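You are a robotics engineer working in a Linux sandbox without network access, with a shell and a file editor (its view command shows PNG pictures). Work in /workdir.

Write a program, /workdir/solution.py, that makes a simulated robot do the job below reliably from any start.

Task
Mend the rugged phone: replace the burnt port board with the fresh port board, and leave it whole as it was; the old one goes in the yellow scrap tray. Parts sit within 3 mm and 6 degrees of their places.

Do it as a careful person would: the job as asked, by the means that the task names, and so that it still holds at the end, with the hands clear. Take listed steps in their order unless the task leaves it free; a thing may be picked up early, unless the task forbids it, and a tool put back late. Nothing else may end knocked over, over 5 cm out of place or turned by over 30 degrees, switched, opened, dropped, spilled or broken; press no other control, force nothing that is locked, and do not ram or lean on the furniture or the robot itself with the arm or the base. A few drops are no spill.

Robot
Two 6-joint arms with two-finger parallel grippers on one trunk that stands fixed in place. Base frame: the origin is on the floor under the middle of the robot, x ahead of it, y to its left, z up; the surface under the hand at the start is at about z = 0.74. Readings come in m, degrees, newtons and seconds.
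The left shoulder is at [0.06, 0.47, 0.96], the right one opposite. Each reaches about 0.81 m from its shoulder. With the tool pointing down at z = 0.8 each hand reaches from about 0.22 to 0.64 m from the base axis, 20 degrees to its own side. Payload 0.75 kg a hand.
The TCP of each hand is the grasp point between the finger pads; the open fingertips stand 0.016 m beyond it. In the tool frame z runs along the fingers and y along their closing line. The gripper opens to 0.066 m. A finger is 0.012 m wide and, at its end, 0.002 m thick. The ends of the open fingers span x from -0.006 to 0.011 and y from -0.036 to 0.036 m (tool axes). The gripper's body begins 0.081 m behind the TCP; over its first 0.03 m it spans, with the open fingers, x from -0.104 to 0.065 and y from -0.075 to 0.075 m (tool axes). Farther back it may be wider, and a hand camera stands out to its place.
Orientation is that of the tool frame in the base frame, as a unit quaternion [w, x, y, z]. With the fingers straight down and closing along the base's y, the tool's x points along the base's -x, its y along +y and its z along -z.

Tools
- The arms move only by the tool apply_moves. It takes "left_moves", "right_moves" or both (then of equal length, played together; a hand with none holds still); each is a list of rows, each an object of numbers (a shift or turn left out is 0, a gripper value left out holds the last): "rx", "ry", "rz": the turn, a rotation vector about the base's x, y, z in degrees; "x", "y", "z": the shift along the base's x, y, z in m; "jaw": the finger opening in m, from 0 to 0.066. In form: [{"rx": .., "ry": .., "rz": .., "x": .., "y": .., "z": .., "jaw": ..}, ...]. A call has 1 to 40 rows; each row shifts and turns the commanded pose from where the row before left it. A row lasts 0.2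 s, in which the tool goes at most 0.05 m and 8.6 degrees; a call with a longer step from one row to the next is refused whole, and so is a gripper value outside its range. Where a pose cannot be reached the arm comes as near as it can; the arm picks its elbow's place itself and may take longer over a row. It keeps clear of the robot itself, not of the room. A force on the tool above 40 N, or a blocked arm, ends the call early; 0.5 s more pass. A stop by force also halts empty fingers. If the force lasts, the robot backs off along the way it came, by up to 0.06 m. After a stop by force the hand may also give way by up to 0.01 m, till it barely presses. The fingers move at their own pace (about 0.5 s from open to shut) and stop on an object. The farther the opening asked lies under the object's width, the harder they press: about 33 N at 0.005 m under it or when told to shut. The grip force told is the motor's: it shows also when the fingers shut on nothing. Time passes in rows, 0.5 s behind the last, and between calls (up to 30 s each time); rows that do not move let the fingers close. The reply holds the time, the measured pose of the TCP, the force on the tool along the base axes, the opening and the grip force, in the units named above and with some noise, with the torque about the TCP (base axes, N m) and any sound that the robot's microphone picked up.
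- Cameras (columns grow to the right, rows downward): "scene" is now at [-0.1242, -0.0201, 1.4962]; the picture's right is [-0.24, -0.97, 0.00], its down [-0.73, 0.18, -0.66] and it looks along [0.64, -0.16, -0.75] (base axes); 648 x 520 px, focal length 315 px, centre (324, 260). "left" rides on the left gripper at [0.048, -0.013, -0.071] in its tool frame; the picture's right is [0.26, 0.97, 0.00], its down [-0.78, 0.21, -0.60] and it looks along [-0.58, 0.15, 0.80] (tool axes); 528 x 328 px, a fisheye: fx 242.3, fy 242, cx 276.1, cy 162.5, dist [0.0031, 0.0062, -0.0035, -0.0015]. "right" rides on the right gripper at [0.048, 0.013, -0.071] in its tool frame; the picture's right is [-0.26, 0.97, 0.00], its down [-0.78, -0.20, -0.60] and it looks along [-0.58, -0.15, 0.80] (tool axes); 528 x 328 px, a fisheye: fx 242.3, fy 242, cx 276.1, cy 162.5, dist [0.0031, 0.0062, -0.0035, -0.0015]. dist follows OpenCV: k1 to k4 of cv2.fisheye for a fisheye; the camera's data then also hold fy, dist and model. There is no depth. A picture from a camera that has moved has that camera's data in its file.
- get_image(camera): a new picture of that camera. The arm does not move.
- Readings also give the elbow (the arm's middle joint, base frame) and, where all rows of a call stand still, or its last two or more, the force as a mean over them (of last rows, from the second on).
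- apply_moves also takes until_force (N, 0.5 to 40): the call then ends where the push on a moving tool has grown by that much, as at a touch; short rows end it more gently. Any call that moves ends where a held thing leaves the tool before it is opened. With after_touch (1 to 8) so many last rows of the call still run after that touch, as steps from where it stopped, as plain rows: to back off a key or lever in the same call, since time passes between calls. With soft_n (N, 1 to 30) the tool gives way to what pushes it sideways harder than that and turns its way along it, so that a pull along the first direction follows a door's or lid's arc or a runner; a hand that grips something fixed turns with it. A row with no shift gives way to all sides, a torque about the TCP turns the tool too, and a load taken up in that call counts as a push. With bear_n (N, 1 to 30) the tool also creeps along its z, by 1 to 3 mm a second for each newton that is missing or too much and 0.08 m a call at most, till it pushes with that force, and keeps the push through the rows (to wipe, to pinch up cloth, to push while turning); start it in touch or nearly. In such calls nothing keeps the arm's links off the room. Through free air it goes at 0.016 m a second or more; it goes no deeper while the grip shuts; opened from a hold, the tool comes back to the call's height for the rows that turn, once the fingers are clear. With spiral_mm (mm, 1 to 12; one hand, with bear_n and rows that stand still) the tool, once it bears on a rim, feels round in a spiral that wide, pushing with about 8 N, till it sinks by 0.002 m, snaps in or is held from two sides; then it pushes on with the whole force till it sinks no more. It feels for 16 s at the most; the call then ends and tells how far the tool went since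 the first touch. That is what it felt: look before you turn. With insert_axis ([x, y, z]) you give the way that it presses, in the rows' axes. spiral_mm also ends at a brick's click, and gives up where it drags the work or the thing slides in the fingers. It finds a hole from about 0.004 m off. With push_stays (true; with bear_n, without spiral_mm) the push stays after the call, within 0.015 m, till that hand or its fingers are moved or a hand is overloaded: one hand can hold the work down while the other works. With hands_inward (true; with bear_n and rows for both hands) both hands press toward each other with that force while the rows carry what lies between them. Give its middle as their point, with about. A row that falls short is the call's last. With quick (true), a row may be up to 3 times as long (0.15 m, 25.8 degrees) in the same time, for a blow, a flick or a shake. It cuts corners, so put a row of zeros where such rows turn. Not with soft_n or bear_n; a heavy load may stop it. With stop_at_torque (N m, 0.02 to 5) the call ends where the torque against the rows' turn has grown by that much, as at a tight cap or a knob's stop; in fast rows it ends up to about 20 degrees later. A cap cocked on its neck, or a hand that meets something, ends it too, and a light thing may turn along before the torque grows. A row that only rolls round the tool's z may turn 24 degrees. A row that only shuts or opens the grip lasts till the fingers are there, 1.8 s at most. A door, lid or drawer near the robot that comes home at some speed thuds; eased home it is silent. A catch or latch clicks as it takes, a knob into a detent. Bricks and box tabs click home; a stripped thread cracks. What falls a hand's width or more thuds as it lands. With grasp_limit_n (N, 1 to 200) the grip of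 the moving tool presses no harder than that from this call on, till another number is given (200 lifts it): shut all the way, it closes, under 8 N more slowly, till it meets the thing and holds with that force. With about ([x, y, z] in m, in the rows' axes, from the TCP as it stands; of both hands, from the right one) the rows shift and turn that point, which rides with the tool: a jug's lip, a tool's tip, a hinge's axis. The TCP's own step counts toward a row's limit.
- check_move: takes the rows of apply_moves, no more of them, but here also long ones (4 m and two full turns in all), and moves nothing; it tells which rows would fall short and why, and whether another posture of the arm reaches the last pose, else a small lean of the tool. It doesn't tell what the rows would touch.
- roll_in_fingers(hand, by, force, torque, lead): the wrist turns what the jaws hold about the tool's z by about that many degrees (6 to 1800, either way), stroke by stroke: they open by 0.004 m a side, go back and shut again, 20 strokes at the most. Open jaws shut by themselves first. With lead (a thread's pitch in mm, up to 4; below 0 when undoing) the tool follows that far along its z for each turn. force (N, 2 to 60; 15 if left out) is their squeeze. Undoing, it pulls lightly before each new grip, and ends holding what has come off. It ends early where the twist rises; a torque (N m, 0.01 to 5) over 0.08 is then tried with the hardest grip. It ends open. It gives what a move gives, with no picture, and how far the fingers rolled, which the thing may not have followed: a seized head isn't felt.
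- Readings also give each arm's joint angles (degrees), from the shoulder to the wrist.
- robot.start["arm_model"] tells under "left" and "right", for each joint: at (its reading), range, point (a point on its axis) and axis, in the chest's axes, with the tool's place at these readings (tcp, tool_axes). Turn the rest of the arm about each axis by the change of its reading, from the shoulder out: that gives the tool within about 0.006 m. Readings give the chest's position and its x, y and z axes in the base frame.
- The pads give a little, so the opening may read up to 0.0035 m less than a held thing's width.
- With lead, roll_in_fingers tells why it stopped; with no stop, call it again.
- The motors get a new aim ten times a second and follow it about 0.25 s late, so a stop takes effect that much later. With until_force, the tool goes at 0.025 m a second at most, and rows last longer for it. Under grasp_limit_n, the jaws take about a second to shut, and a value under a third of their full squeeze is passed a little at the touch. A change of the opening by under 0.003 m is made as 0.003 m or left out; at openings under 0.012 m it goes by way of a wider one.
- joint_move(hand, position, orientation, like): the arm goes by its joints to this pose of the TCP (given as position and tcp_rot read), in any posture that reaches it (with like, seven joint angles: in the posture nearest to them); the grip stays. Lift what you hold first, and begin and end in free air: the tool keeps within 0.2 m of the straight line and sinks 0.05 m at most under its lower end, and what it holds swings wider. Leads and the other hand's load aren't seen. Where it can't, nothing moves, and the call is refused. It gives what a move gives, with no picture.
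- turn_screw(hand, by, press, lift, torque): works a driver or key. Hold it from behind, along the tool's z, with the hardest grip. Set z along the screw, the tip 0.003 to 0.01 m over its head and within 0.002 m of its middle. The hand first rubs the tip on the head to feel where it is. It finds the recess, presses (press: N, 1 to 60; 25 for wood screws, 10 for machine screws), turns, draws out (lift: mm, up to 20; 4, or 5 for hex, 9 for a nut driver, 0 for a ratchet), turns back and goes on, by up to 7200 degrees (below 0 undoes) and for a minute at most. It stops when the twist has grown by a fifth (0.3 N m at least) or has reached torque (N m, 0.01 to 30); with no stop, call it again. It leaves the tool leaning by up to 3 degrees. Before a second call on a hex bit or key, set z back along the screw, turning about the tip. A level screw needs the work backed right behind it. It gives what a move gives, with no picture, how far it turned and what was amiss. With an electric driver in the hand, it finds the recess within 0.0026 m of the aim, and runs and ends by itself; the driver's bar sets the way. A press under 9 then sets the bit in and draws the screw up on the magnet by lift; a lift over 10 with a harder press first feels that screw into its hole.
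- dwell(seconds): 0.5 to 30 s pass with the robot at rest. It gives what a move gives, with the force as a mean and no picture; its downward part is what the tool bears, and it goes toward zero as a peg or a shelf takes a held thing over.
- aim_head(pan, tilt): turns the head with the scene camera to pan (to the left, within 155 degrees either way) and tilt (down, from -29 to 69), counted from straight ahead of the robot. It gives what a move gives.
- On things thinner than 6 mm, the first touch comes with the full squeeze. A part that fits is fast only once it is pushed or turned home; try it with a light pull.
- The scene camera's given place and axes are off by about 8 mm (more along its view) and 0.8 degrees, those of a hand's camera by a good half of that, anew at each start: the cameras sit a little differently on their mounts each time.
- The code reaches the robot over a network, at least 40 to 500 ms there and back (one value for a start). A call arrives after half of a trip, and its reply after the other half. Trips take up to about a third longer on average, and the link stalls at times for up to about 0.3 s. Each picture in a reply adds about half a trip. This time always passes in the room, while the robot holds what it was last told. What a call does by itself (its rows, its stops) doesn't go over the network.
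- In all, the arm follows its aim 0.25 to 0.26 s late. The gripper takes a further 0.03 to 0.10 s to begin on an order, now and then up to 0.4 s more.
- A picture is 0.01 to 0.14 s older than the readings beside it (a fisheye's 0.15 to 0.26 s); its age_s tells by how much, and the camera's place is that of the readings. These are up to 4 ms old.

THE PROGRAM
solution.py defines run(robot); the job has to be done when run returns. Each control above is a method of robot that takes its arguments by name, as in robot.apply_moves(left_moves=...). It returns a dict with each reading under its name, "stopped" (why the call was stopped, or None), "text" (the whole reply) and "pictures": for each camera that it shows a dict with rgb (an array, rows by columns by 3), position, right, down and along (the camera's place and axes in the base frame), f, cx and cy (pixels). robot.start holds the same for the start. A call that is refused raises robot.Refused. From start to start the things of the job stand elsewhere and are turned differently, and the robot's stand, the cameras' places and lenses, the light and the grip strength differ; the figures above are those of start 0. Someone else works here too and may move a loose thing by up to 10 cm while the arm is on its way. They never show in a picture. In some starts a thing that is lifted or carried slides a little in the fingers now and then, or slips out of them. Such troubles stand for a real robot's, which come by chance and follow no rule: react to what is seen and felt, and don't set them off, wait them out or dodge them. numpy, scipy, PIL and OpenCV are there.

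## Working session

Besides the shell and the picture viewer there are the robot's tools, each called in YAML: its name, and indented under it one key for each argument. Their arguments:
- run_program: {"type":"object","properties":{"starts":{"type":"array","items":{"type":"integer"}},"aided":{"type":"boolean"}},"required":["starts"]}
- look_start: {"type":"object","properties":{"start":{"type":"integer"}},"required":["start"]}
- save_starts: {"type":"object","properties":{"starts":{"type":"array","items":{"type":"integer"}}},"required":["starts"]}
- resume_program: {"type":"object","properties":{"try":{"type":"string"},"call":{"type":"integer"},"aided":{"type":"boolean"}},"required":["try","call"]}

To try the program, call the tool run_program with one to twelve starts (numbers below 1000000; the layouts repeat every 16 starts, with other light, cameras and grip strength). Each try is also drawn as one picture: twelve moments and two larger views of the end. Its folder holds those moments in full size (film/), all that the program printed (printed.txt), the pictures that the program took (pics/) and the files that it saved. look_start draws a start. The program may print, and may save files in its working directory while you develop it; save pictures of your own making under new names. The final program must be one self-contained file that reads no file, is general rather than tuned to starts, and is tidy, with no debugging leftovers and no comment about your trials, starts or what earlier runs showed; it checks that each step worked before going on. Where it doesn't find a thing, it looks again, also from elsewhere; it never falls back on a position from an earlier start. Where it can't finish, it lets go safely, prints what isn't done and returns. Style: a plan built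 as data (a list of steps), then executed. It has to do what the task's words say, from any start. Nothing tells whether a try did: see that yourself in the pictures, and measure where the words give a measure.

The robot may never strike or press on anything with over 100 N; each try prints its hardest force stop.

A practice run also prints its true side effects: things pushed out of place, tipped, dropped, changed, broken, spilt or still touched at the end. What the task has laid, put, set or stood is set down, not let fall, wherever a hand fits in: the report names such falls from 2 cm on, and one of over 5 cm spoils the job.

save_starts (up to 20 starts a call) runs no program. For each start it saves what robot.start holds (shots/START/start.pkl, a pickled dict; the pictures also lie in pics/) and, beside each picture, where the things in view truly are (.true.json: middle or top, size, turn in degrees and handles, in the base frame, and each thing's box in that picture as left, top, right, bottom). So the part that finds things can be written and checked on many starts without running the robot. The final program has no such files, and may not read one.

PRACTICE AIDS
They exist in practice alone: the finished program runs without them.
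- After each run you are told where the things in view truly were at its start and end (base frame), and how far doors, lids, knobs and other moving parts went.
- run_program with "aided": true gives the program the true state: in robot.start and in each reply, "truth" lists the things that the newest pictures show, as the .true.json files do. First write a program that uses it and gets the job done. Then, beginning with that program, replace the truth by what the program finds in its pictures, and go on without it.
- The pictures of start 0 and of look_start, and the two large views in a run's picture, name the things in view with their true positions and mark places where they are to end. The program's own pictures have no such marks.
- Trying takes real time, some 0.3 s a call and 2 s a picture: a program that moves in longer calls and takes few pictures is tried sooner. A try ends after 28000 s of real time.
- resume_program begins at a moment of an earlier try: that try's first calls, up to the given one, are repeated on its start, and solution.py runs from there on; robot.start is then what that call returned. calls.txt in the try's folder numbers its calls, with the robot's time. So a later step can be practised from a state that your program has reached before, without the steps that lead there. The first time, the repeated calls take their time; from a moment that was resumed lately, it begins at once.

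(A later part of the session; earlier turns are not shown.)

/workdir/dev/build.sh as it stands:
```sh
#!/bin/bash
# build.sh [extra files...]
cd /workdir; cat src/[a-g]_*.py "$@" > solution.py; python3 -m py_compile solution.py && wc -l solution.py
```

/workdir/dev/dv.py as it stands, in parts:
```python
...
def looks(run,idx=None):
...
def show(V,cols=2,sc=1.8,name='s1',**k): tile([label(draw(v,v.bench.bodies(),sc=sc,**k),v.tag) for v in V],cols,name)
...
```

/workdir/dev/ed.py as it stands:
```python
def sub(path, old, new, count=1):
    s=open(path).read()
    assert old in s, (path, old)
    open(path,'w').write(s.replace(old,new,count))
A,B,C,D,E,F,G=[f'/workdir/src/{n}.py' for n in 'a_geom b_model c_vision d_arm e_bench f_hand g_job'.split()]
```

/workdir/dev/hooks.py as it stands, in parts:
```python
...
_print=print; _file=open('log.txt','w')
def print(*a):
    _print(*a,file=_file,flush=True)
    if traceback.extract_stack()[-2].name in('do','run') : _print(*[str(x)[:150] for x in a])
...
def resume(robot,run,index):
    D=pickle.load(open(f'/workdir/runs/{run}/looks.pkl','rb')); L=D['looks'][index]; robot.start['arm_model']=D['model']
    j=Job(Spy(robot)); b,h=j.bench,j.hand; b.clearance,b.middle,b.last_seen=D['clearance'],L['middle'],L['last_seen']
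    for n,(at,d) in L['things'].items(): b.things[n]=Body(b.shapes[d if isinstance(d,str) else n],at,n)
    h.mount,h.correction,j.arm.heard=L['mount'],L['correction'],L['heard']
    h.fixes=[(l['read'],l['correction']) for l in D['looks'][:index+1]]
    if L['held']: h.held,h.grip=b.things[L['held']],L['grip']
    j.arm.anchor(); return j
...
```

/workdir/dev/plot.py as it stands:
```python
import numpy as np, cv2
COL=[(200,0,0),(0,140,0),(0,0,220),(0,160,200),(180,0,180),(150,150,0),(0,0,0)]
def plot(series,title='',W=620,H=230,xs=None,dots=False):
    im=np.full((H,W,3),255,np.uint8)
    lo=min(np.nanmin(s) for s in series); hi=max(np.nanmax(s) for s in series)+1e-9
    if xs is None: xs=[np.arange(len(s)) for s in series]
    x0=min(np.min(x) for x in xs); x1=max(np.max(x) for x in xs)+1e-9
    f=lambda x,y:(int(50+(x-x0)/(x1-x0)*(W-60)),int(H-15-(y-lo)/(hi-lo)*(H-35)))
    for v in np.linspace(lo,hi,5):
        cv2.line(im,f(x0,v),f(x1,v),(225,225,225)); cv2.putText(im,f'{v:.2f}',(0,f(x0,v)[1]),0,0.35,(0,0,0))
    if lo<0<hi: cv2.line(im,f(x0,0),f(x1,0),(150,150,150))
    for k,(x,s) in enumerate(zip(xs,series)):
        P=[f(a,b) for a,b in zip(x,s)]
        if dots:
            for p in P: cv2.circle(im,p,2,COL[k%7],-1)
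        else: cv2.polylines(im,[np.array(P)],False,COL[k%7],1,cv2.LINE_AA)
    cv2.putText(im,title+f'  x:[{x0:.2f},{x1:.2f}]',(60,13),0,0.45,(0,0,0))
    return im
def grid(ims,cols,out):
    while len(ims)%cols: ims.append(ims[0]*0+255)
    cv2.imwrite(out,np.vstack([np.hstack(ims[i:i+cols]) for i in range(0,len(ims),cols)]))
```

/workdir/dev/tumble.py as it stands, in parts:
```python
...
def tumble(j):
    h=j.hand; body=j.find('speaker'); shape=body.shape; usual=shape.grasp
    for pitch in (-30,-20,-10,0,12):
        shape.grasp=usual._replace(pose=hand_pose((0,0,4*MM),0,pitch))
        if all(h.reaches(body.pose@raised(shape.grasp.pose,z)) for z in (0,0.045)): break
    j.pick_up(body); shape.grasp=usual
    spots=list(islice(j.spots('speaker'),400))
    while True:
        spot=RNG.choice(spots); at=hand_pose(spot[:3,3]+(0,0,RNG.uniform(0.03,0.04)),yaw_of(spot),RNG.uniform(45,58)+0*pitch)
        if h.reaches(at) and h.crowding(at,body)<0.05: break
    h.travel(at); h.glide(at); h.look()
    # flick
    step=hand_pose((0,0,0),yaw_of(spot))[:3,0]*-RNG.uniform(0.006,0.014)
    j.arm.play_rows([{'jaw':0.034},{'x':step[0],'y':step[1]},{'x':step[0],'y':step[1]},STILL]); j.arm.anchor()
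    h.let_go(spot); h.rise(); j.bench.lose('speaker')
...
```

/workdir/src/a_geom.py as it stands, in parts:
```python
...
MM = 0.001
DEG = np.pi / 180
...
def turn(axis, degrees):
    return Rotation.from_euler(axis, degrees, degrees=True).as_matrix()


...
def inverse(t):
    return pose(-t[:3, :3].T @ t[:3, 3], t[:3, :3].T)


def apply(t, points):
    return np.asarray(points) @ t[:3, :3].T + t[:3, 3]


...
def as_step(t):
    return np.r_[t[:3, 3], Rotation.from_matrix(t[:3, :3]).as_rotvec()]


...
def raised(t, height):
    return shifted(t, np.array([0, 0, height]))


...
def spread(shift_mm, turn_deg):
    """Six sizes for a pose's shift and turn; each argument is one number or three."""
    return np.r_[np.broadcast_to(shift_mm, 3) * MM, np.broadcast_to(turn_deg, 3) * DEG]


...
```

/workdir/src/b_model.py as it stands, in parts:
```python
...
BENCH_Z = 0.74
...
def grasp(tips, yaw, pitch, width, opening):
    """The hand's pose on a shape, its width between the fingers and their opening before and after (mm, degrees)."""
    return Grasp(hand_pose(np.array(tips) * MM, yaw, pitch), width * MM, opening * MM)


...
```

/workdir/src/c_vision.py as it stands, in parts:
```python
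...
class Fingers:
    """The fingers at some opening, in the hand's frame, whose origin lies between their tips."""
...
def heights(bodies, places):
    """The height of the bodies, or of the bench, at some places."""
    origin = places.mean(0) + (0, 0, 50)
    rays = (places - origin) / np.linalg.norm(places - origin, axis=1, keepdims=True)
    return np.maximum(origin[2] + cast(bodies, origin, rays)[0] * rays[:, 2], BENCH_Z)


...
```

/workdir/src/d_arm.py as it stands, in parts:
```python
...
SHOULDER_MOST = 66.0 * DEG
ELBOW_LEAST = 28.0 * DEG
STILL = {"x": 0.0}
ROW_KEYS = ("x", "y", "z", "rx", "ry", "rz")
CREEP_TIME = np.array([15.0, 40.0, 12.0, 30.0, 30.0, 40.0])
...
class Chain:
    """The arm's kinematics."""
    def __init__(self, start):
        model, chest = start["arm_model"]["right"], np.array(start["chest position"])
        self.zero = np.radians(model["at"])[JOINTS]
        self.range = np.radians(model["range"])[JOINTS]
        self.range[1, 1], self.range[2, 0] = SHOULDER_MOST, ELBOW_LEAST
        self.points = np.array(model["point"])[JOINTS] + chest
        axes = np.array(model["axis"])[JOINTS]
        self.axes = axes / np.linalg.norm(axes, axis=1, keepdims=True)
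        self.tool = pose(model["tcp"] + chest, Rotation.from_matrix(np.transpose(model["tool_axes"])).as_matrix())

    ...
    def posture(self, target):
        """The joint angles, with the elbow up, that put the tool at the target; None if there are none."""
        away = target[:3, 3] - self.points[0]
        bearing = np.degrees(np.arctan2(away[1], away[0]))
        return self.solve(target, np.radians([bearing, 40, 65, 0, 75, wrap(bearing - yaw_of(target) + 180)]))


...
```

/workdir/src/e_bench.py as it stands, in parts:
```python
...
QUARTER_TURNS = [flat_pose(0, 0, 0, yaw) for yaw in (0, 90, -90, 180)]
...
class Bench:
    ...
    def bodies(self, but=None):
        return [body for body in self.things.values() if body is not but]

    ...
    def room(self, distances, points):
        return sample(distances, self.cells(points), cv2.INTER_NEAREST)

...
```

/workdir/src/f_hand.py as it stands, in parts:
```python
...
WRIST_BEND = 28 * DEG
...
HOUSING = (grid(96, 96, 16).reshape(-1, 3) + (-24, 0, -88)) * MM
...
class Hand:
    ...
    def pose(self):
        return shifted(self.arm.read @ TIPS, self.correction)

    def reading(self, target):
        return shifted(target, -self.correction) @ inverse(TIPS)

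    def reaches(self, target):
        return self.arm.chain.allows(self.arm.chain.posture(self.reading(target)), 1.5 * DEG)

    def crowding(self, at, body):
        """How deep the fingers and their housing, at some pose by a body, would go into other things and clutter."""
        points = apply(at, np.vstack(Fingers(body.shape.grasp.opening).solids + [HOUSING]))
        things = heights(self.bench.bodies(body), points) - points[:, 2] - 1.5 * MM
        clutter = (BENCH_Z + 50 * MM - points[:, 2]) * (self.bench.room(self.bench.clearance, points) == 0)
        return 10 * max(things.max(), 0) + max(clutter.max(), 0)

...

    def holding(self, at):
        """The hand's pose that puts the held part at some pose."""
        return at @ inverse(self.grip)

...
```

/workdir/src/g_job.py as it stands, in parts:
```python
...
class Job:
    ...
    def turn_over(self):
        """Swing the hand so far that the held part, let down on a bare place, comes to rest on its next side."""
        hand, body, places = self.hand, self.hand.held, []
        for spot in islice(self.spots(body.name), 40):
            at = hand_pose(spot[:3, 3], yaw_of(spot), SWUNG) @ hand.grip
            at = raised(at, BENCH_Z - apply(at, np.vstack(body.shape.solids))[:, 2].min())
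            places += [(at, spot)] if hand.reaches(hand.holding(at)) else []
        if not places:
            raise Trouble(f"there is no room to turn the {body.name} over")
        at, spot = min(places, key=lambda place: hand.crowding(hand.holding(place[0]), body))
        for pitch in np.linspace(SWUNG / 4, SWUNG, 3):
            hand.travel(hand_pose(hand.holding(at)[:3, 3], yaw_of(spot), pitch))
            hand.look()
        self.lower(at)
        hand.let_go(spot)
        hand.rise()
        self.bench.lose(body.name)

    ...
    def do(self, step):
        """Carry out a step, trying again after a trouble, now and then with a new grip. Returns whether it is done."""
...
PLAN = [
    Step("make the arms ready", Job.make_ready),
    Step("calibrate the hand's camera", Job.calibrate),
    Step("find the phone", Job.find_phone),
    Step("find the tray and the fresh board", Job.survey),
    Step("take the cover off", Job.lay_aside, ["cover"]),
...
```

```bash
cd /workdir && grep -v "refit " runs/054_start13/log.txt | tail -32 | cut -c1-170; cat > /tmp/v.py <<'E'
exec(open('/workdir/dev/dv.py').read())
D=pickle.load(open('/workdir/runs/054_start13/looks.pkl','rb'))
start=pickle.load(open('/workdir/shots/0/start.pkl','rb')); ch=Chain(dict(start,arm_model=D['model']))
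for L in D['looks'][-12:]: print(L['tag'],np.degrees(ch.posture(L['read'])).round(1),(L['read'][:3,3]/MM).round())
D=pickle.load(open('/workdir/runs/054_start3/looks.pkl','rb')); last=None
for i,L in enumerate(D['looks']):
    t=[(t['centre'],t['yaw'],t['tilt']) for t in L['truth'] or [] if t['name']=='rugged phone']
    if t and (t[0][0][2],t[0][2])!=last: print(i,L['tag'],t); last=(t[0][0][2],t[0][2])
E
python3 /tmp/v.py
```

```text
         settle H-0.0,-0.8,2.4,-0.3 -> [ 1.1 -0.3  0.5  0.2 -0.1 -0. ] wind 0.4
  248 #179 L56 pick_up tips [-84.6  79.2   2.6] dc [ 0.1 -0.   0.  -0.1 -0.  -0. ] hold:0.91/227 phon:0.66/303 batt:0.97/152 burn:0.90/31 tray:1.00/52 boar:1.00/43 spea:0
  250 #181 L57 pick_up tips [-83.4  79.4  -4.6] dc [-0.  -0.1 -0.1 -0.   0.  -0. ] hold:0.90/223 phon:0.63/278 batt:0.94/150 burn:0.80/20 tray:0.69/42 boar:1.00/36 spea:0
         settle H-0.6,-0.2,-1.3,-0.2 H-0.6,-0.5,-1.0,-0.1 H0.8,1.6,1.1,-0.2 -> [ 0.5 -0.4  1.1 -0.1 -0.1  0. ] wind 0.4
  259 #188 L58 hold tips [-84.1  80.1  -7.2] dc [-0.1  0.2  0.   0.   0.   0. ] hold:0.83/215 phon:0.65/258 batt:0.97/152 burn:0.87/15 tray:0.72/39 boar:1.00/35 spea:0.92
  261 #190 L59 pick_up tips [-85.3  78.7   7.1] dc [ 0.1 -0.2 -0.  -0.   0.  -0. ] spea:0.99/141 hold:0.85/221 phon:0.62/323 batt:0.94/155 burn:0.79/47 tray:0.91/58 boar:
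         held [-0.3  0.1  2.8] at [-85.   78.7   4.3  -0.3   0.3  14.3] w 0.0188 [([0.415, -0.107, 0.758], -166.0, 0)]
  270 #194 L60 tumble tips [-95.1  95.8  21.8] dc [-5.   7.  -0.9  3.2  2.4  1.9] spea:0.99/141 hold:0.97/148 phon:0.76/473 cove:0.83/71 batt:1.00/93 burn:0.79/80 boar:1.
         held [-0.3  0.1  2.8] at [-93.3  97.8  20.9  30.7 -61.2  38.9] w 0.0188 [([0.405, -0.091, 0.772], -143.0, 67)]
         RELEASE speaker [ -3.21   7.75  30.92  50.58 -43.86  -0.87]
== take the speaker out (t=276, call 198)
  279 #201 L61 find tips [-95.  106.4  59.1] dc [ 0.2 -0.7  1.3 -0.1 -0.3 -0.3] hold:0.99/206 phon:0.79/692 cove:0.79/156 batt:0.97/71 burn:0.88/100
      locate speaker [411.7 -66.3 740.    0.   -0.   43. ]
  286 #204 L62 examine tips [-94.3 108.   62.3] dc [-0.   0.1  0.3  0.1 -0.  -0. ] hold:0.99/223 phon:0.77/681 cove:0.82/153 batt:0.94/66 burn:0.87/100
  289 #206 L63 examine tips [-96.3  67.5  58.4] dc [ 2.  -1.6 -1.2 -0.1 -0.3 -0.3] hold:0.99/268 phon:0.87/904 cove:0.80/235 batt:0.96/119 burn:0.86/66 boar:0.94/17
      FORM speaker 43 [([0.407, -0.061, 0.744], -136.0, 0)]
         refit_askew speaker 0.97/0 [-92.6 124.8 -10.    0.    0.   43.1] [([0.407, -0.061, 0.744], -136.0, 0)]
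  295 #209 L64 pick_up tips [-106.    97.7   63.5] dc [-1.9  2.   1.1  0.4  0.5  0.4] hold:0.99/251 phon:0.85/826 cove:0.80/170 batt:1.00/99 burn:0.88/101 spea:1.00/84
take the speaker out: a pose is out of reach
  303 #214 L65 pick_up tips [-103.8   49.2  158.4] dc [ 6.5 -6.4  4.1 -1.7 -4.3 -1.8] hold:0.98/337 phon:0.87/665 cove:0.99/365 batt:0.92/155 tray:1.00/88 boar:1.00/55 fr
  305 #216 L66 pick_up tips [-128.9   40.6  201.8] dc [ 0.1  0.1 -0.4 -0.5 -0.2 -0. ] hold:0.99/303 phon:0.78/512 cove:0.99/112 batt:0.91/170 burn:0.90/42 tray:1.00/113 b
take the speaker out: something holds the hand back
  311 #222 L67 pick_up tips [-240.5   34.5  257.6] dc [ 2.6  0.1  0.8 -0.7  0.3  0. ] hold:0.99/319 phon:0.77/647 batt:0.96/206 burn:0.72/105 tray:1.00/218 boar:1.00/58 f
  313 #224 L68 pick_up tips [-241.2   34.8  257.8] dc [-0.  -0.1  0.1 -0.1 -0.  -0. ] hold:0.99/324 phon:0.78/666 batt:0.93/206 burn:0.72/107 tray:1.00/218 boar:1.00/57 f
take the speaker out: something holds the hand back
       STOP stopped in row 14 (right hand): the force on the tool passed its limit at 45 N (the readings are from after the stop); the commanded pose is now the measured 
take the speaker out: the arm was stopped in row 14 (right hand): the force on the tool passed its limit at 45 N (the readings are from after the stop); the commanded pos
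       STOP stopped (right hand): the force on the tool passed its limit at 40 N (the readings are from after the stop); the commanded pose is now the measured one
  332 #234 L69 pick_up tips [-84.4 140.8  32.3] dc [-7.2  2.3 -5.9  1.2  3.6  0.7] hold:0.99/158 phon:0.76/469 burn:0.87/97 spea:0.95/84
  334 #236 L70 pick_up tips [-89.5 138.5   2.3] dc [ 0.1  0.6  0.2  0.2 -0.  -0. ] hold:0.98/82 phon:0.74/332 burn:0.91/56 boar:1.00/22 spea:0.95/83
take the speaker out: something holds the hand back
       STOP stopped (right hand): the force on the tool passed its limit at 40 N (the readings are from after the stop); the commanded pose is now the measured one
pick_up [41.2 60.6 48.7 10.3 88.5 22.5] [ 423. -104.  769.]
tumble [ 45.9  32.1 118.6  -7.5 -18.4   7.9] [ 404. -103.  786.]
find [ 47.8  26.6 113.4  13.5  -1.5  -4.6] [405. -91. 822.]
examine [ 47.9  26.4 113.2  16.   -1.4  -6.8] [406. -89. 825.]
examine [ 44.7  23.  119.6 -17.2  -3.1  23. ] [ 402. -127.  823.]
pick_up [ 48.4  24.2 116.4  33.9  -2.1 -25.2] [394. -99. 827.]
pick_up [ 54.2  49.7  46.2 -23.1 111.2  38.1] [ 398. -127.  915.]
pick_up [ 56.   50.6  39.7 -26.3 125.4  46.6] [ 374. -135.  958.]
pick_up [ 62.7  31.5  61.7 -10.2 125.4  86.9] [ 261. -143. 1014.]
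pick_up [ 62.8  31.5  61.7 -10.  125.5  87.4] [ 260. -143. 1014.]
pick_up [ 44.8  40.2  84.2  21.2  38.3 -21. ] [419. -50. 798.]
pick_up [ 46.3  42.4  86.3  17.3  32.9 -17.1] [414. -52. 768.]
0 survey [([0.55, -0.185, 0.759], 180.0, 0)]
8 hold [([0.55, -0.185, 0.76], -180.0, 0)]
9 pick_up [([0.551, -0.185, 0.762], -179.0, 2)]
```

```bash
cd /workdir && grep -v "refit " runs/054_start3/log.txt | sed -n '/take the cover off/,/take the speaker out/p' | cut -c1-200 | head -60; grep -h "isn't where" runs/0{34,35,36,49,50,51}_*/printed.txt | sort | uniq -c
```

```text
== take the cover off (t=29, call 17)
   34 #20 L4 pick_up tips [ 3.9 11.2 55.7] dc [ 1.9  1.   1.   0.3 -1.1  0.4] hold:1.00/185 phon:0.89/185 cove:0.99/269
   37 #22 L5 pick_up tips [-1.  12.3 35.8] dc [-0.1 -0.   0.  -0.  -0.  -0. ] hold:1.00/185 phon:0.93/151 cove:0.96/302
         settle H0.8,-0.7,-2.2,-0.0 H0.3,0.2,-3.6,0.0 -> [ 0.7  0.2  1.4 -0.  -0.1  0. ] wind 0.7
   41 #25 L6 pick_up tips [-1.1 11.3 32.2] dc [-0.1  0.   0.  -0.   0.  -0. ] hold:0.99/183 phon:0.89/142 cove:0.96/301
   43 #27 L7 pick_up tips [ 1.2 11.7 25. ] dc [0.1 0.  0.  0.  0.  0.1] hold:1.00/149 phon:0.88/138 cove:0.96/271
         settle H-1.4,-0.5,-1.2,-0.3 H0.2,0.5,1.5,-0.1 H0.6,1.0,1.2,-0.1 -> [ 0.5 -0.5  0.1 -0.1 -0.2  0. ] wind 1.1
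         settle H-1.0,-0.9,-6.1,0.0 H-2.6,-1.1,-5.3,-0.0 H0.7,0.7,0.8,-0.0 -> [-0.3  0.4  0.1  0.1 -0.1 -0.1] wind 0.3
   56 #37 L8 hold tips [ 1.  11.2 21.7] dc [ 0.   0.1 -0.1 -0.   0.   0. ] hold:0.99/141 phon:0.87/143 cove:0.96/251
         push [0.0] read [ 555.5 -174.2  786.8] twist -0.01 w 0.051 [-5.1, -2.4, 0.0]
         push [0.  1.5] read [ 555.8 -174.3  786.7] twist -0.46 w 0.051 [0.3, 0.7, 0.3]
         push [0.  1.5] read [ 556.  -174.2  786.5] twist -0.95 w 0.051 [7.5, 6.7, 2.4]
         push [2.5 0. ] read [ 555.9 -174.3  786.6] twist -0.95 w 0.051 [10.0, 7.4, 0.9]
         push [2.5 0. ] read [ 555.9 -174.3  786.6] twist -0.94 w 0.051 [6.6, 5.2, -3.6]
         push [2.5 0. ] read [ 555.8 -174.4  786.6] twist -0.86 w 0.051 [10.2, 7.0, -4.4]
         push [2.5 0. ] read [ 555.8 -174.4  786.7] twist -0.88 w 0.051 [9.8, 7.3, -7.3]
         push [2.5 0. ] read [ 555.6 -174.5  787. ] twist -0.82 w 0.051 [10.1, 6.4, -7.5]
         push [2.5 0.2] read [ 555.  -174.5  788.3] twist -0.72 w 0.051 [4.9, 5.4, -7.2]
         push [0.0] read [ 556.7 -173.2  788.6] twist 0.41 w 0.051 [-17.5, -14.8, 6.1]
         push [0.  1.5] read [ 556.7 -173.3  788.6] twist -0.16 w 0.051 [-7.0, -7.6, 4.3]
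         push [0.  1.4] read [ 557.  -173.3  788.6] twist -0.88 w 0.051 [-19.0, -12.4, 6.1]
         push [2.5 0. ] read [ 557.  -173.3  788.6] twist -0.7 w 0.051 [-16.6, -11.3, 2.3]
         push [2.5 0. ] read [ 557.  -173.3  788.6] twist -0.72 w 0.051 [-5.2, -5.7, 1.4]
         push [2.5 0. ] read [ 556.9 -173.3  788.6] twist -0.65 w 0.051 [0.2, -1.2, 0.8]
         push [2.5 0. ] read [ 556.9 -173.5  789. ] twist -0.51 w 0.051 [-14.2, -9.5, -2.3]
         push [1.5 0. ] read [ 556.9 -173.5  789.3] twist -0.44 w 0.051 [-12.8, -10.0, -2.9]
       heard: pop
         push [1.5 0. ] read [ 557.4 -173.2  790.1] twist -0.15 w 0.051 [-9.8, -7.9, 3.3]
   87 #61 L9 pick_up tips [-0.4 13.  30.8] dc [-0.1  1.2 -1.6  0.6  0.2 -0. ] cove:0.97/211 hold:0.73/86 phon:0.91/132
         SLID [ 1.4 -8.  14.6] at [-1.4 21.2 16.3  1.  -1.3 -1.1] w 0.051 [([0.55, -0.165, 0.779], 179.0, 2)]
   96 #65 L10 lay_aside tips [-136.    25.8   54.8] dc [ 1.1 -2.5  3.8 -0.1  1.8 -0.8] cove:0.82/211 hold:0.00/28 phon:0.80/145 batt:0.98/128 spea:0.78/23 tray:1.00/113
         held [ 1.4 -8.  14.6] at [-128.4   27.    40.    -1.     1.3  -92. ] w 0.051 [([0.422, -0.16, 0.8], 89.0, 1)]
   99 #67 L11 lower tips [-137.6   28.4   13. ] dc [-0.1 -0.1 -0.2 -0.1  0.2 -0. ] cove:0.97/211 hold:1.00/28 phon:0.87/131 batt:1.00/21 tray:1.00/118
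         held [ 1.4 -8.  14.6] at [-129.6   29.6   -1.6   -0.1   -0.   -91.6] w 0.051 [([0.42, -0.158, 0.758], 90.0, 2)]
  102 #69 L12 lower tips [-137.1   28.     7.9] dc [-0.1 -0.  -0.1 -0.   0.1  0. ] cove:0.76/211 hold:1.00/27 phon:0.87/106 batt:1.00/16 tray:0.97/118
         held [ 1.4 -8.  14.6] at [-129.1   29.2   -6.7    0.2    0.1  -92.1] w 0.051 [([0.421, -0.158, 0.753], 89.0, 2)]
         RELEASE cover [ 0.    0.    3.32  0.18 -0.08 -0.  ]
  106 #72 L13 set_down tips [-138.2   26.6   45.3] dc [ 0.6 -0.1 -1.1 -0.1 -0.6  0.1] hold:0.75/85 phon:0.92/201 cove:0.97/249 batt:0.99/107 spea:0.74/19 tray:0.99/178
== take the battery out (t=106, call 72)
  114 #75 L14 pick_up tips [-1.2  4.5 43.3] dc [-0.1  1.7 -3.4  0.8 -0.8  1.1] hold:0.82/177 phon:0.85/539 cove:0.81/243 batt:0.82/206 spea:0.88/51 burn:0.82/57 tray:0.93/14
  116 #77 L15 pick_up tips [-0.4  5.1 24.3] dc [0.2 0.6 0.  0.1 0.1 0. ] hold:0.83/167 phon:0.80/488 cove:0.78/174 batt:0.86/206 spea:0.94/51 burn:0.94/48
  116 #78 L16 pick_up tips [-0.4  5.1 24.3] dc [ 0.1  0.1  0.   0.  -0.   0. ] hold:0.84/166 phon:0.78/488 cove:0.78/174 batt:0.86/206 spea:1.00/52 burn:0.89/46
  119 #80 L17 pick_up tips [-0.5  6.1 11.6] dc [ 0.2  0.  -0.1 -0.1  0.   0.1] hold:0.81/159 phon:0.75/446 cove:0.76/125 batt:0.84/206 spea:0.98/52 burn:0.70/46
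         settle H-0.6,0.1,-2.3,-0.1 -> [-0.9  0.1 -0.1 -0.   0.2  0.2] wind 0.3
  125 #85 L18 hold tips [-0.4  6.3  9.3] dc [-0.   0.3 -0.   0.  -0.   0. ] hold:0.81/136 phon:0.76/399 cove:0.77/135 batt:0.91/189 spea:0.94/52 burn:0.76/46
  128 #87 L19 pick_up tips [-0.8  6.3 18.2] dc [-0.1 -0.1 -0.  -0.1 -0.  -0. ] batt:1.00/396 hold:0.78/130 phon:0.84/382 cove:0.80/174 spea:0.96/25 burn:0.81/27
         held [ -0.  -12.1   2.3] at [-0.8 18.3 15.9 -0.1  0.3  0.1] w 0.047 [([0.55, -0.167, 0.773], -179.0, 2)]
  137 #91 L20 lay_aside tips [ -42.2 -156.7   39.7] dc [-0.2 -2.   2.6 -1.3 -1.3 -1.3] batt:1.00/396 hold:0.94/207 phon:0.86/198 cove:0.95/22 tray:0.94/16
         held [ -0.  -12.1   2.3] at [ -30.3 -154.3   37.6   -0.2   -2.   -78.3] w 0.047 [([0.526, -0.338, 0.793], 103.0, 3)]
  139 #93 L21 lower tips [ -42.1 -154.1   -1.2] dc [ 0.1 -0.1 -0.2  0.1 -0.2 -0.1] batt:1.00/396 hold:0.95/168
         held [ -0.  -12.1   2.3] at [ -30.3 -151.4   -3.4    0.1   -0.1  -76.7] w 0.047 [([0.524, -0.335, 0.752], 105.0, 1)]
  141 #95 L22 lower tips [ -42.8 -154.4   -6.2] dc [ 0.1 -0.2 -0.1 -0.  -0.  -0.1] batt:1.00/396 hold:0.94/159
         held [ -0.  -12.1   2.3] at [ -31.  -151.7   -8.6   -0.3    0.   -76.7] w 0.047 [([0.524, -0.335, 0.747], 105.0, 1)]
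         RELEASE battery [ 0.    0.    1.43 -0.18  0.18 -0.  ]
  145 #98 L23 set_down tips [ -41.9 -152.2   49.4] dc [-0.2  0.6  0.3  0.1  0.1  0.3] hold:0.97/284 phon:0.83/279 cove:1.00/51 batt:0.92/206 tray:0.88/32
== take the speaker out (t=145, call 98)
      1 press the cover home: the cover isn't where it was
      5 put the battery back: the battery isn't where it was
      2 put the speaker back: the speaker isn't where it was
      2 take the cover off: the cover isn't where it was
      4 take the speaker out: the speaker isn't where it was
```

```bash
cd /workdir && cat > /tmp/v.py <<'E'
exec(open('/workdir/dev/dv.py').read())
V=looks('054_start3',[8,10,14,24]); show(V,sc=1.5)
E
python3 /tmp/v.py
```

```text
(no output)
```

View /workdir/pics/s1.png

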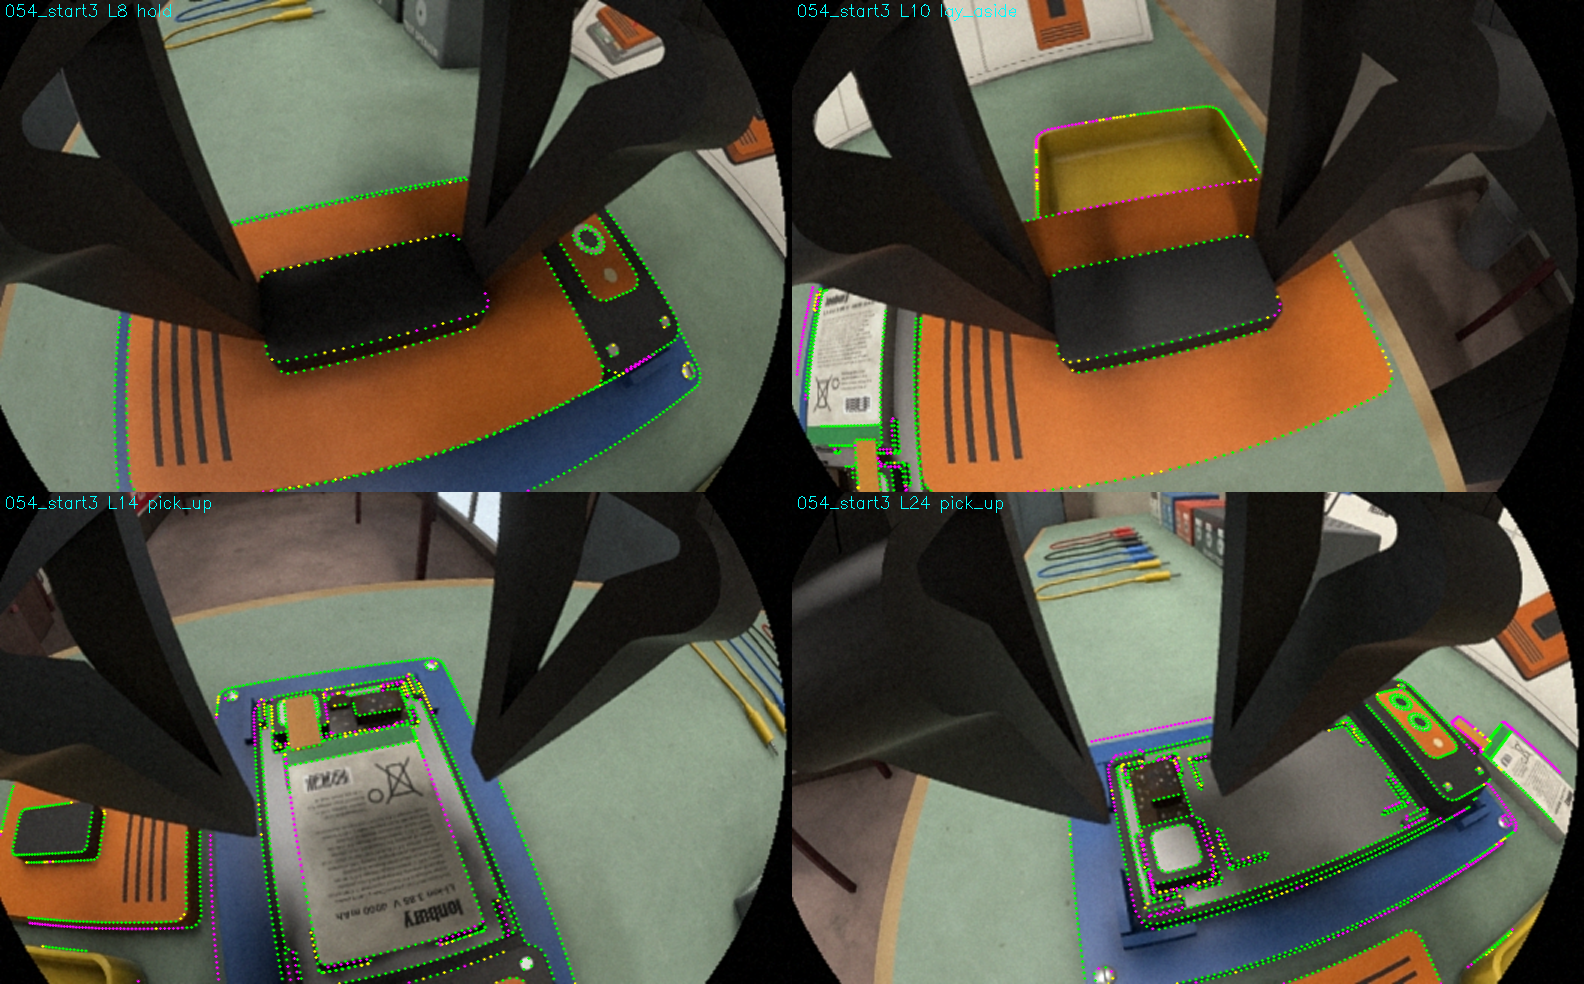

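```bash
cd /workdir && cat dev/pops.py; python3 dev/pops.py 2>&1 | tail -12 | cut -c1-200; cat > /tmp/v.py <<'E'
import pickle,glob
n=0
for p in sorted(glob.glob('/workdir/runs/0[3-9]*/looks.pkl')):
    run=p.split('/')[-2]
    D=pickle.load(open(p,'rb')); log=open(p[:-9]+'log.txt').read()
    if 'take the cover off' not in log: continue
    T=[(t['centre'][2],t['tilt']) for L in D['looks'][10:16] for t in L['truth'] or [] if t['name']=='rugged phone']
    jams=log.split('== take the battery')[0].count('push [0.0]'); n+=1
    if jams>1 or (T and T[-1][0]>0.7595): print(run,jams,T[-1:])
print(n)
E
python3 /tmp/v.py
```

```text
import glob,re,sys
for f in sorted(glob.glob(f'runs/{sys.argv[1]}_*/log.txt')):
    s=open(f).read(); seg=s.split('== take the cover off')[1].split('== take the battery')[0]; out=[]; z0=None
    for l in seg.splitlines():
        m=re.search(r'push (\[.*?\]) read \[ *([-\d.]+) +([-\d.]+) +([-\d.]+) *\] twist ([-\d.]+)',l)
        if m:
            z=float(m[4]); z0=z0 or z
            out.append(('| ' if m[1]=='[0.0]' else '')+'%.1f/%.2f'%(z-z0,-float(m[5])))
        elif 'heard' in l or 'take the cover' in l: out.append(l.strip())
    print(f[5:17],' '.join(out))
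Traceback (most recent call last):
  File "/workdir/dev/pops.py", line 2, in <module>
    for f in sorted(glob.glob(f'runs/{sys.argv[1]}_*/log.txt')):
                                      ~~~~~~~~^^^
IndexError: list index out of range
036_start38 0 [(0.764, 0)]
044_start44 3 [(0.759, 0)]
044_start51 2 [(0.759, 0)]
049_start62 4 [(0.759, 0)]
054_start3 2 [(0.762, 2)]
77
```

```bash
cd /workdir && cat > /tmp/e.py <<'E'
exec(open('/workdir/dev/ed.py').read())
sub(D,'ELBOW_LEAST = 28.0 * DEG\n','ELBOW_LEAST = 28.0 * DEG\nWRIST_LEAST = 6.0 * DEG\n')
sub(D,'self.range[1, 1], self.range[2, 0] = SHOULDER_MOST, ELBOW_LEAST','self.range[1, 1], self.range[2, 0], self.range[4, 0] = SHOULDER_MOST, ELBOW_LEAST, WRIST_LEAST')
s=open(F).read(); i=s.index('    def crowding(self, at, body):'); j=s.index('    def holding(self, at):')
s=s[:i]+'''    def awkwardness(self, at, body):
        """How badly a pose by a body suits the hand: for what it would touch, and for a wrist too straight to steer."""
        points = apply(at, np.vstack(Fingers(body.shape.grasp.opening).solids + [HOUSING]))
        things = heights(self.bench.bodies(body), points) - points[:, 2] - 1.5 * MM
        clutter = (BENCH_Z + 50 * MM - points[:, 2]) * (self.bench.room(self.bench.clearance, points) == 0)
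        straight = WRIST_BEND - self.arm.chain.posture(self.reading(at))[4]
        return np.maximum([10 * things.max() / MM, clutter.max() / MM, 3 * straight / DEG], 0).sum()

    def grasp_on(self, body):
        """The hand's pose on a part: the usual one, pitched if that is out of reach or awkward; or None."""
        quarters, grasps = QUARTER_TURNS if body.shape.name == "upturned speaker" else QUARTER_TURNS[:1], []
        for pitch in (0, 10, -10, 20, -20, 30, -30):
            pitched = raised(body.shape.grasp.pose @ pose(rotation=turn("y", pitch)), abs(pitch) * DEG * 4 * MM)
            for at in (quarter @ pitched for quarter in quarters):
                if all(self.reaches(body.pose @ raised(at, z)) for z in (0, 45 * MM)):
                    grasps.append((self.awkwardness(body.pose @ at, body) + abs(pitch), at))
        return min(grasps, key=lambda entry: entry[0])[1] if grasps else None

'''+s[j:]
open(F,'w').write(s)
sub(G,'hand.crowding(','hand.awkwardness(')
sub('/workdir/dev/tumble.py','h.crowding(at,body)<0.05','h.awkwardness(at,body)<30')
E
python3 /tmp/e.py; cat > dev/res.py <<'E'


def main(robot):
    j=resume(robot.r,'054_start3',13)
    for step in PLAN[5:]:
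        if not j.do(step): _print('FAILED',step.words); return
E
dev/build.sh dev/hooks.py dev/res.py
```

```text
1685 solution.py
```

resume_program:
  try: "054_start3"
  call: 72
  aided: true

```text
start 3: the program ran to its end; ended at 501 s after 277 calls; force stops 0; side effects: none; picture: runs/055_start3/film.png
truly, at the start (base frame, m): fresh port board middle [0.418, -0.067, 0.756], turned 163.0 degrees; orange back cover middle [0.55, -0.166, 0.768], turned 180.0 degrees; yellow scrap tray top [0.4, -0.255, 0.744], turned -180.0 degrees; board rest middle [0.418, -0.067, 0.746], turned 163.0 degrees; yellow scrap tray middle [0.4, -0.255, 0.752], turned -180.0 degrees; rugged phone middle [0.55, -0.185, 0.759], turned 180.0 degrees; leaflet middle [0.571, -0.526, 0.873], turned -172.0 degrees
truly, at the end (base frame, m): fresh port board middle [0.55, -0.123, 0.761], turned -180.0 degrees; orange back cover middle [0.55, -0.166, 0.768], turned -180.0 degrees; burnt port board middle [0.396, -0.256, 0.748], turned 180.0 degrees; yellow scrap tray top [0.4, -0.255, 0.744], turned 180.0 degrees; yellow scrap tray middle [0.4, -0.255, 0.752], turned 180.0 degrees; board rest middle [0.418, -0.067, 0.746], turned 163.0 degrees; rugged phone middle [0.55, -0.185, 0.759], turned -180.0 degrees; leaflet middle [0.571, -0.526, 0.873], turned -172.0 degrees
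put the fresh board in: the fresh board isn't in its seat
```

```bash
cd /workdir && cat > /tmp/v.py <<'E'
import pickle,glob
D=pickle.load(open('/workdir/runs/055_start3/looks.pkl','rb')); last=None
for i,L in enumerate(D['looks']):
    t=[(t['centre'],t['yaw'],t['tilt']) for t in L['truth'] or [] if t['name']=='rugged phone']
    if t and (t[0][0][2],t[0][2])!=last: print(i,L['tag'],t); last=(t[0][0][2],t[0][2])
E
python3 /tmp/v.py; grep "RELEASE\|refit_askew\|==\|heard\|isn't" runs/055_start3/log.txt | cut -c1-170
```

```text
0 pick_up [([0.551, -0.185, 0.762], -179.0, 2)]
24 hold [([0.55, -0.185, 0.759], -180.0, 0)]
== take the battery out (t=107, call 1)
         RELEASE battery [ 0.    0.    0.62 -0.1   0.22 -0.  ]
== take the speaker out (t=156, call 33)
         RELEASE speaker [ 0.    0.    2.09  0.02 -0.38  0.  ]
== put the burnt board in the tray (t=195, call 61)
         RELEASE burnt board [ 0.    0.   -1.27 -0.47  0.14  0.  ]
== put the fresh board in (t=234, call 90)
         RELEASE fresh board [-0.44  0.08  3.9   0.02 -0.3   0.02]
         refit_askew fresh board 0.69/0 [ 1.4 62.2  7.1 -0.  -0.   0.1] [([0.55, -0.122, 0.761], -180.0, 0)]
put the fresh board in: the fresh board isn't in its seat
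         RELEASE fresh board [-0.07  0.18  4.64  0.43  0.47 -0.03]
         refit_askew fresh board 0.75/0 [ 0.9 62.1  7.1 -0.  -0.  -0.3] [([0.55, -0.123, 0.761], -180.0, 0)]
== put the speaker back (t=323, call 155)
         RELEASE speaker [ 0.42  0.51  5.33 -0.15 -0.13 -0.27]
         refit_askew speaker 0.79/0 [-14.9  61.7   8.2  -0.   -0.    1.2] [([0.534, -0.124, 0.762], -179.0, 0)]
== put the battery back (t=378, call 195)
         RELEASE battery [-0.18 -0.14  3.28 -0.12 -0.25 -0.1 ]
         refit_askew battery 0.71/0 [ 0.6 17.9  7.1 -0.  -0.   0.1] [([0.55, -0.167, 0.762], -180.0, 0)]
== press the cover home (t=431, call 233)
         RELEASE cover [-0.53  0.39  5.99 -0.25 -0.04  0.35]
         refit_askew cover 0.99/0 [-0.1 19.   8.6  0.   0.5  0.1] [([0.55, -0.166, 0.77], -180.0, 0)]
       heard: snap
== draw the hand away (t=495, call 274)
```

```bash
cd /workdir && cat > /tmp/v.py <<'E'
exec(open('/workdir/dev/dv.py').read())
V=looks('055_start3')
for v in V[::4]: print(v.tag,(as_step(inverse(v.L['things']['holder'][0])@v.L['things']['phone'][0])/spread(1,1)).round(2)[[0,1,5]],end=' | ')
ex=[v for v in V if v.L['tag']=='examine']
show(ex[:2]+ex[4:6],sc=4,crop=(170,90,370,230))
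E
python3 /tmp/v.py; grep -h "refit_askew \(fresh\|speaker\|battery\)" runs/049*/log.txt | cut -c1-90 | grep -v " -10\.\| 2\.[0-9] " | awk '{print $2,$3,$4,$5,$6}' | sort | tr '\n' ';' | cut -c1-2500
```

```text
055_start3 L0 pick_up [2.59 0.39 1.62] | 055_start3 L4 hold [3.67 0.93 1.7 ] | 055_start3 L8 lower [1.73 1.83 1.37] | 055_start3 L12 pick_up [ 1.66 -0.62  1.17] | 055_start3 L16 lay_aside [2.58 0.68 1.93] | 055_start3 L20 pick_up [ 3.02 -0.    0.53] | 055_start3 L24 hold [ 4.03 -0.34 -0.13] | 055_start3 L28 lower [0.63 0.22 0.14] | 055_start3 L32 pick_up [-0.17  0.52  0.47] | 055_start3 L36 pick_up [-0.48  0.6   0.21] | 055_start3 L40 examine [ 1.14 -0.21 -0.03] | 055_start3 L44 pick_up [ 2.5  -0.23 -0.47] | 055_start3 L48 put_in [ 0.62 -0.09  0.01] | 055_start3 L52 examine [ 0.14 -0.5   0.29] | 055_start3 L56 pick_up [-0.01  0.22  0.33] | 055_start3 L60 put_in [ 0.55 -1.07  0.11] | 055_start3 L64 pick_up [0.05 0.2  0.4 ] | 055_start3 L68 hold [0.01 0.37 0.71] | 055_start3 L72 put_in [ 0.41 -0.72  0.43] | 055_start3 L76 pick_up [-1.06 -0.27  0.14] | 055_start3 L80 pick_up [-0.24 -0.49  0.58] | 055_start3 L84 examine [ 0.09 -0.16  0.07] | battery 0.75/0 [ 0.1 17.9;battery 0.81/0 [ 0.2 18.4;battery 0.81/0 [ 0.4 18.2;battery 0.83/0 [-0.2 17.7 7.;battery 0.83/0 [-0.3 17.8 7.;battery 0.85/0 [ 0. 17.8;battery 0.86/0 [-0. 17.8 7.;battery 0.86/0 [-0.1 18.1 7.1;battery 0.87/0 [ 0.2 17.6;battery 0.88/0 [-0.2 18. 7.1;battery 0.90/0 [ 0.3 18.;fresh board 0.77/0 [-0.5 61.7;fresh board 0.80/0 [ 0.;fresh board 0.82/0 [-0. 61.7;fresh board 0.82/0 [-0.3 61.8;fresh board 0.83/0 [ 0.;fresh board 0.84/0 [-0.4 62.1;fresh board 0.85/0 [-0.2 61.9;fresh board 0.85/0 [-172.2 90.7;fresh board 0.88/0 [-158.1 115.;fresh board 0.88/0 [-169.1 110.4;fresh board 0.89/0 [-0.1 62.1;fresh board 0.89/0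 [-158.4 96.1;fresh board 0.90/0 [ 0.;fresh board 0.90/0 [-171.6 85.4;fresh board 0.90/0 [-173.7 52.2;fresh board 0.91/0 [ 0.1;fresh board 0.91/0 [-126.9 59.2;fresh board 0.91/0 [-178.6 30.7;fresh board 0.93/0 [ 0.1;fresh board 0.93/0 [-144.9 105.2;fresh board 0.94/0 [-141.4 64.2;speaker 0.67/0 [-17. 61.7 8.2;speaker 0.69/0 [-16.6 62.1 8.2;speaker 0.70/0 [-16.9 61.9 8.2;speaker 0.71/0 [-17. 61.7 8.2;speaker 0.71/0 [-17.1 62.1 8.2;speaker 0.72/0 [-16.1 61.9 8.2;speaker 0.72/0 [-16.2 61.8 8.2;speaker 0.72/0 [-16.5 62.4 8.2;speaker 0.72/0 [-17.6 62. 9.4;speaker 0.77/0 [-16.7 62.5 8.2;speaker 0.78/0 [-16. 61.7 8.2;
```

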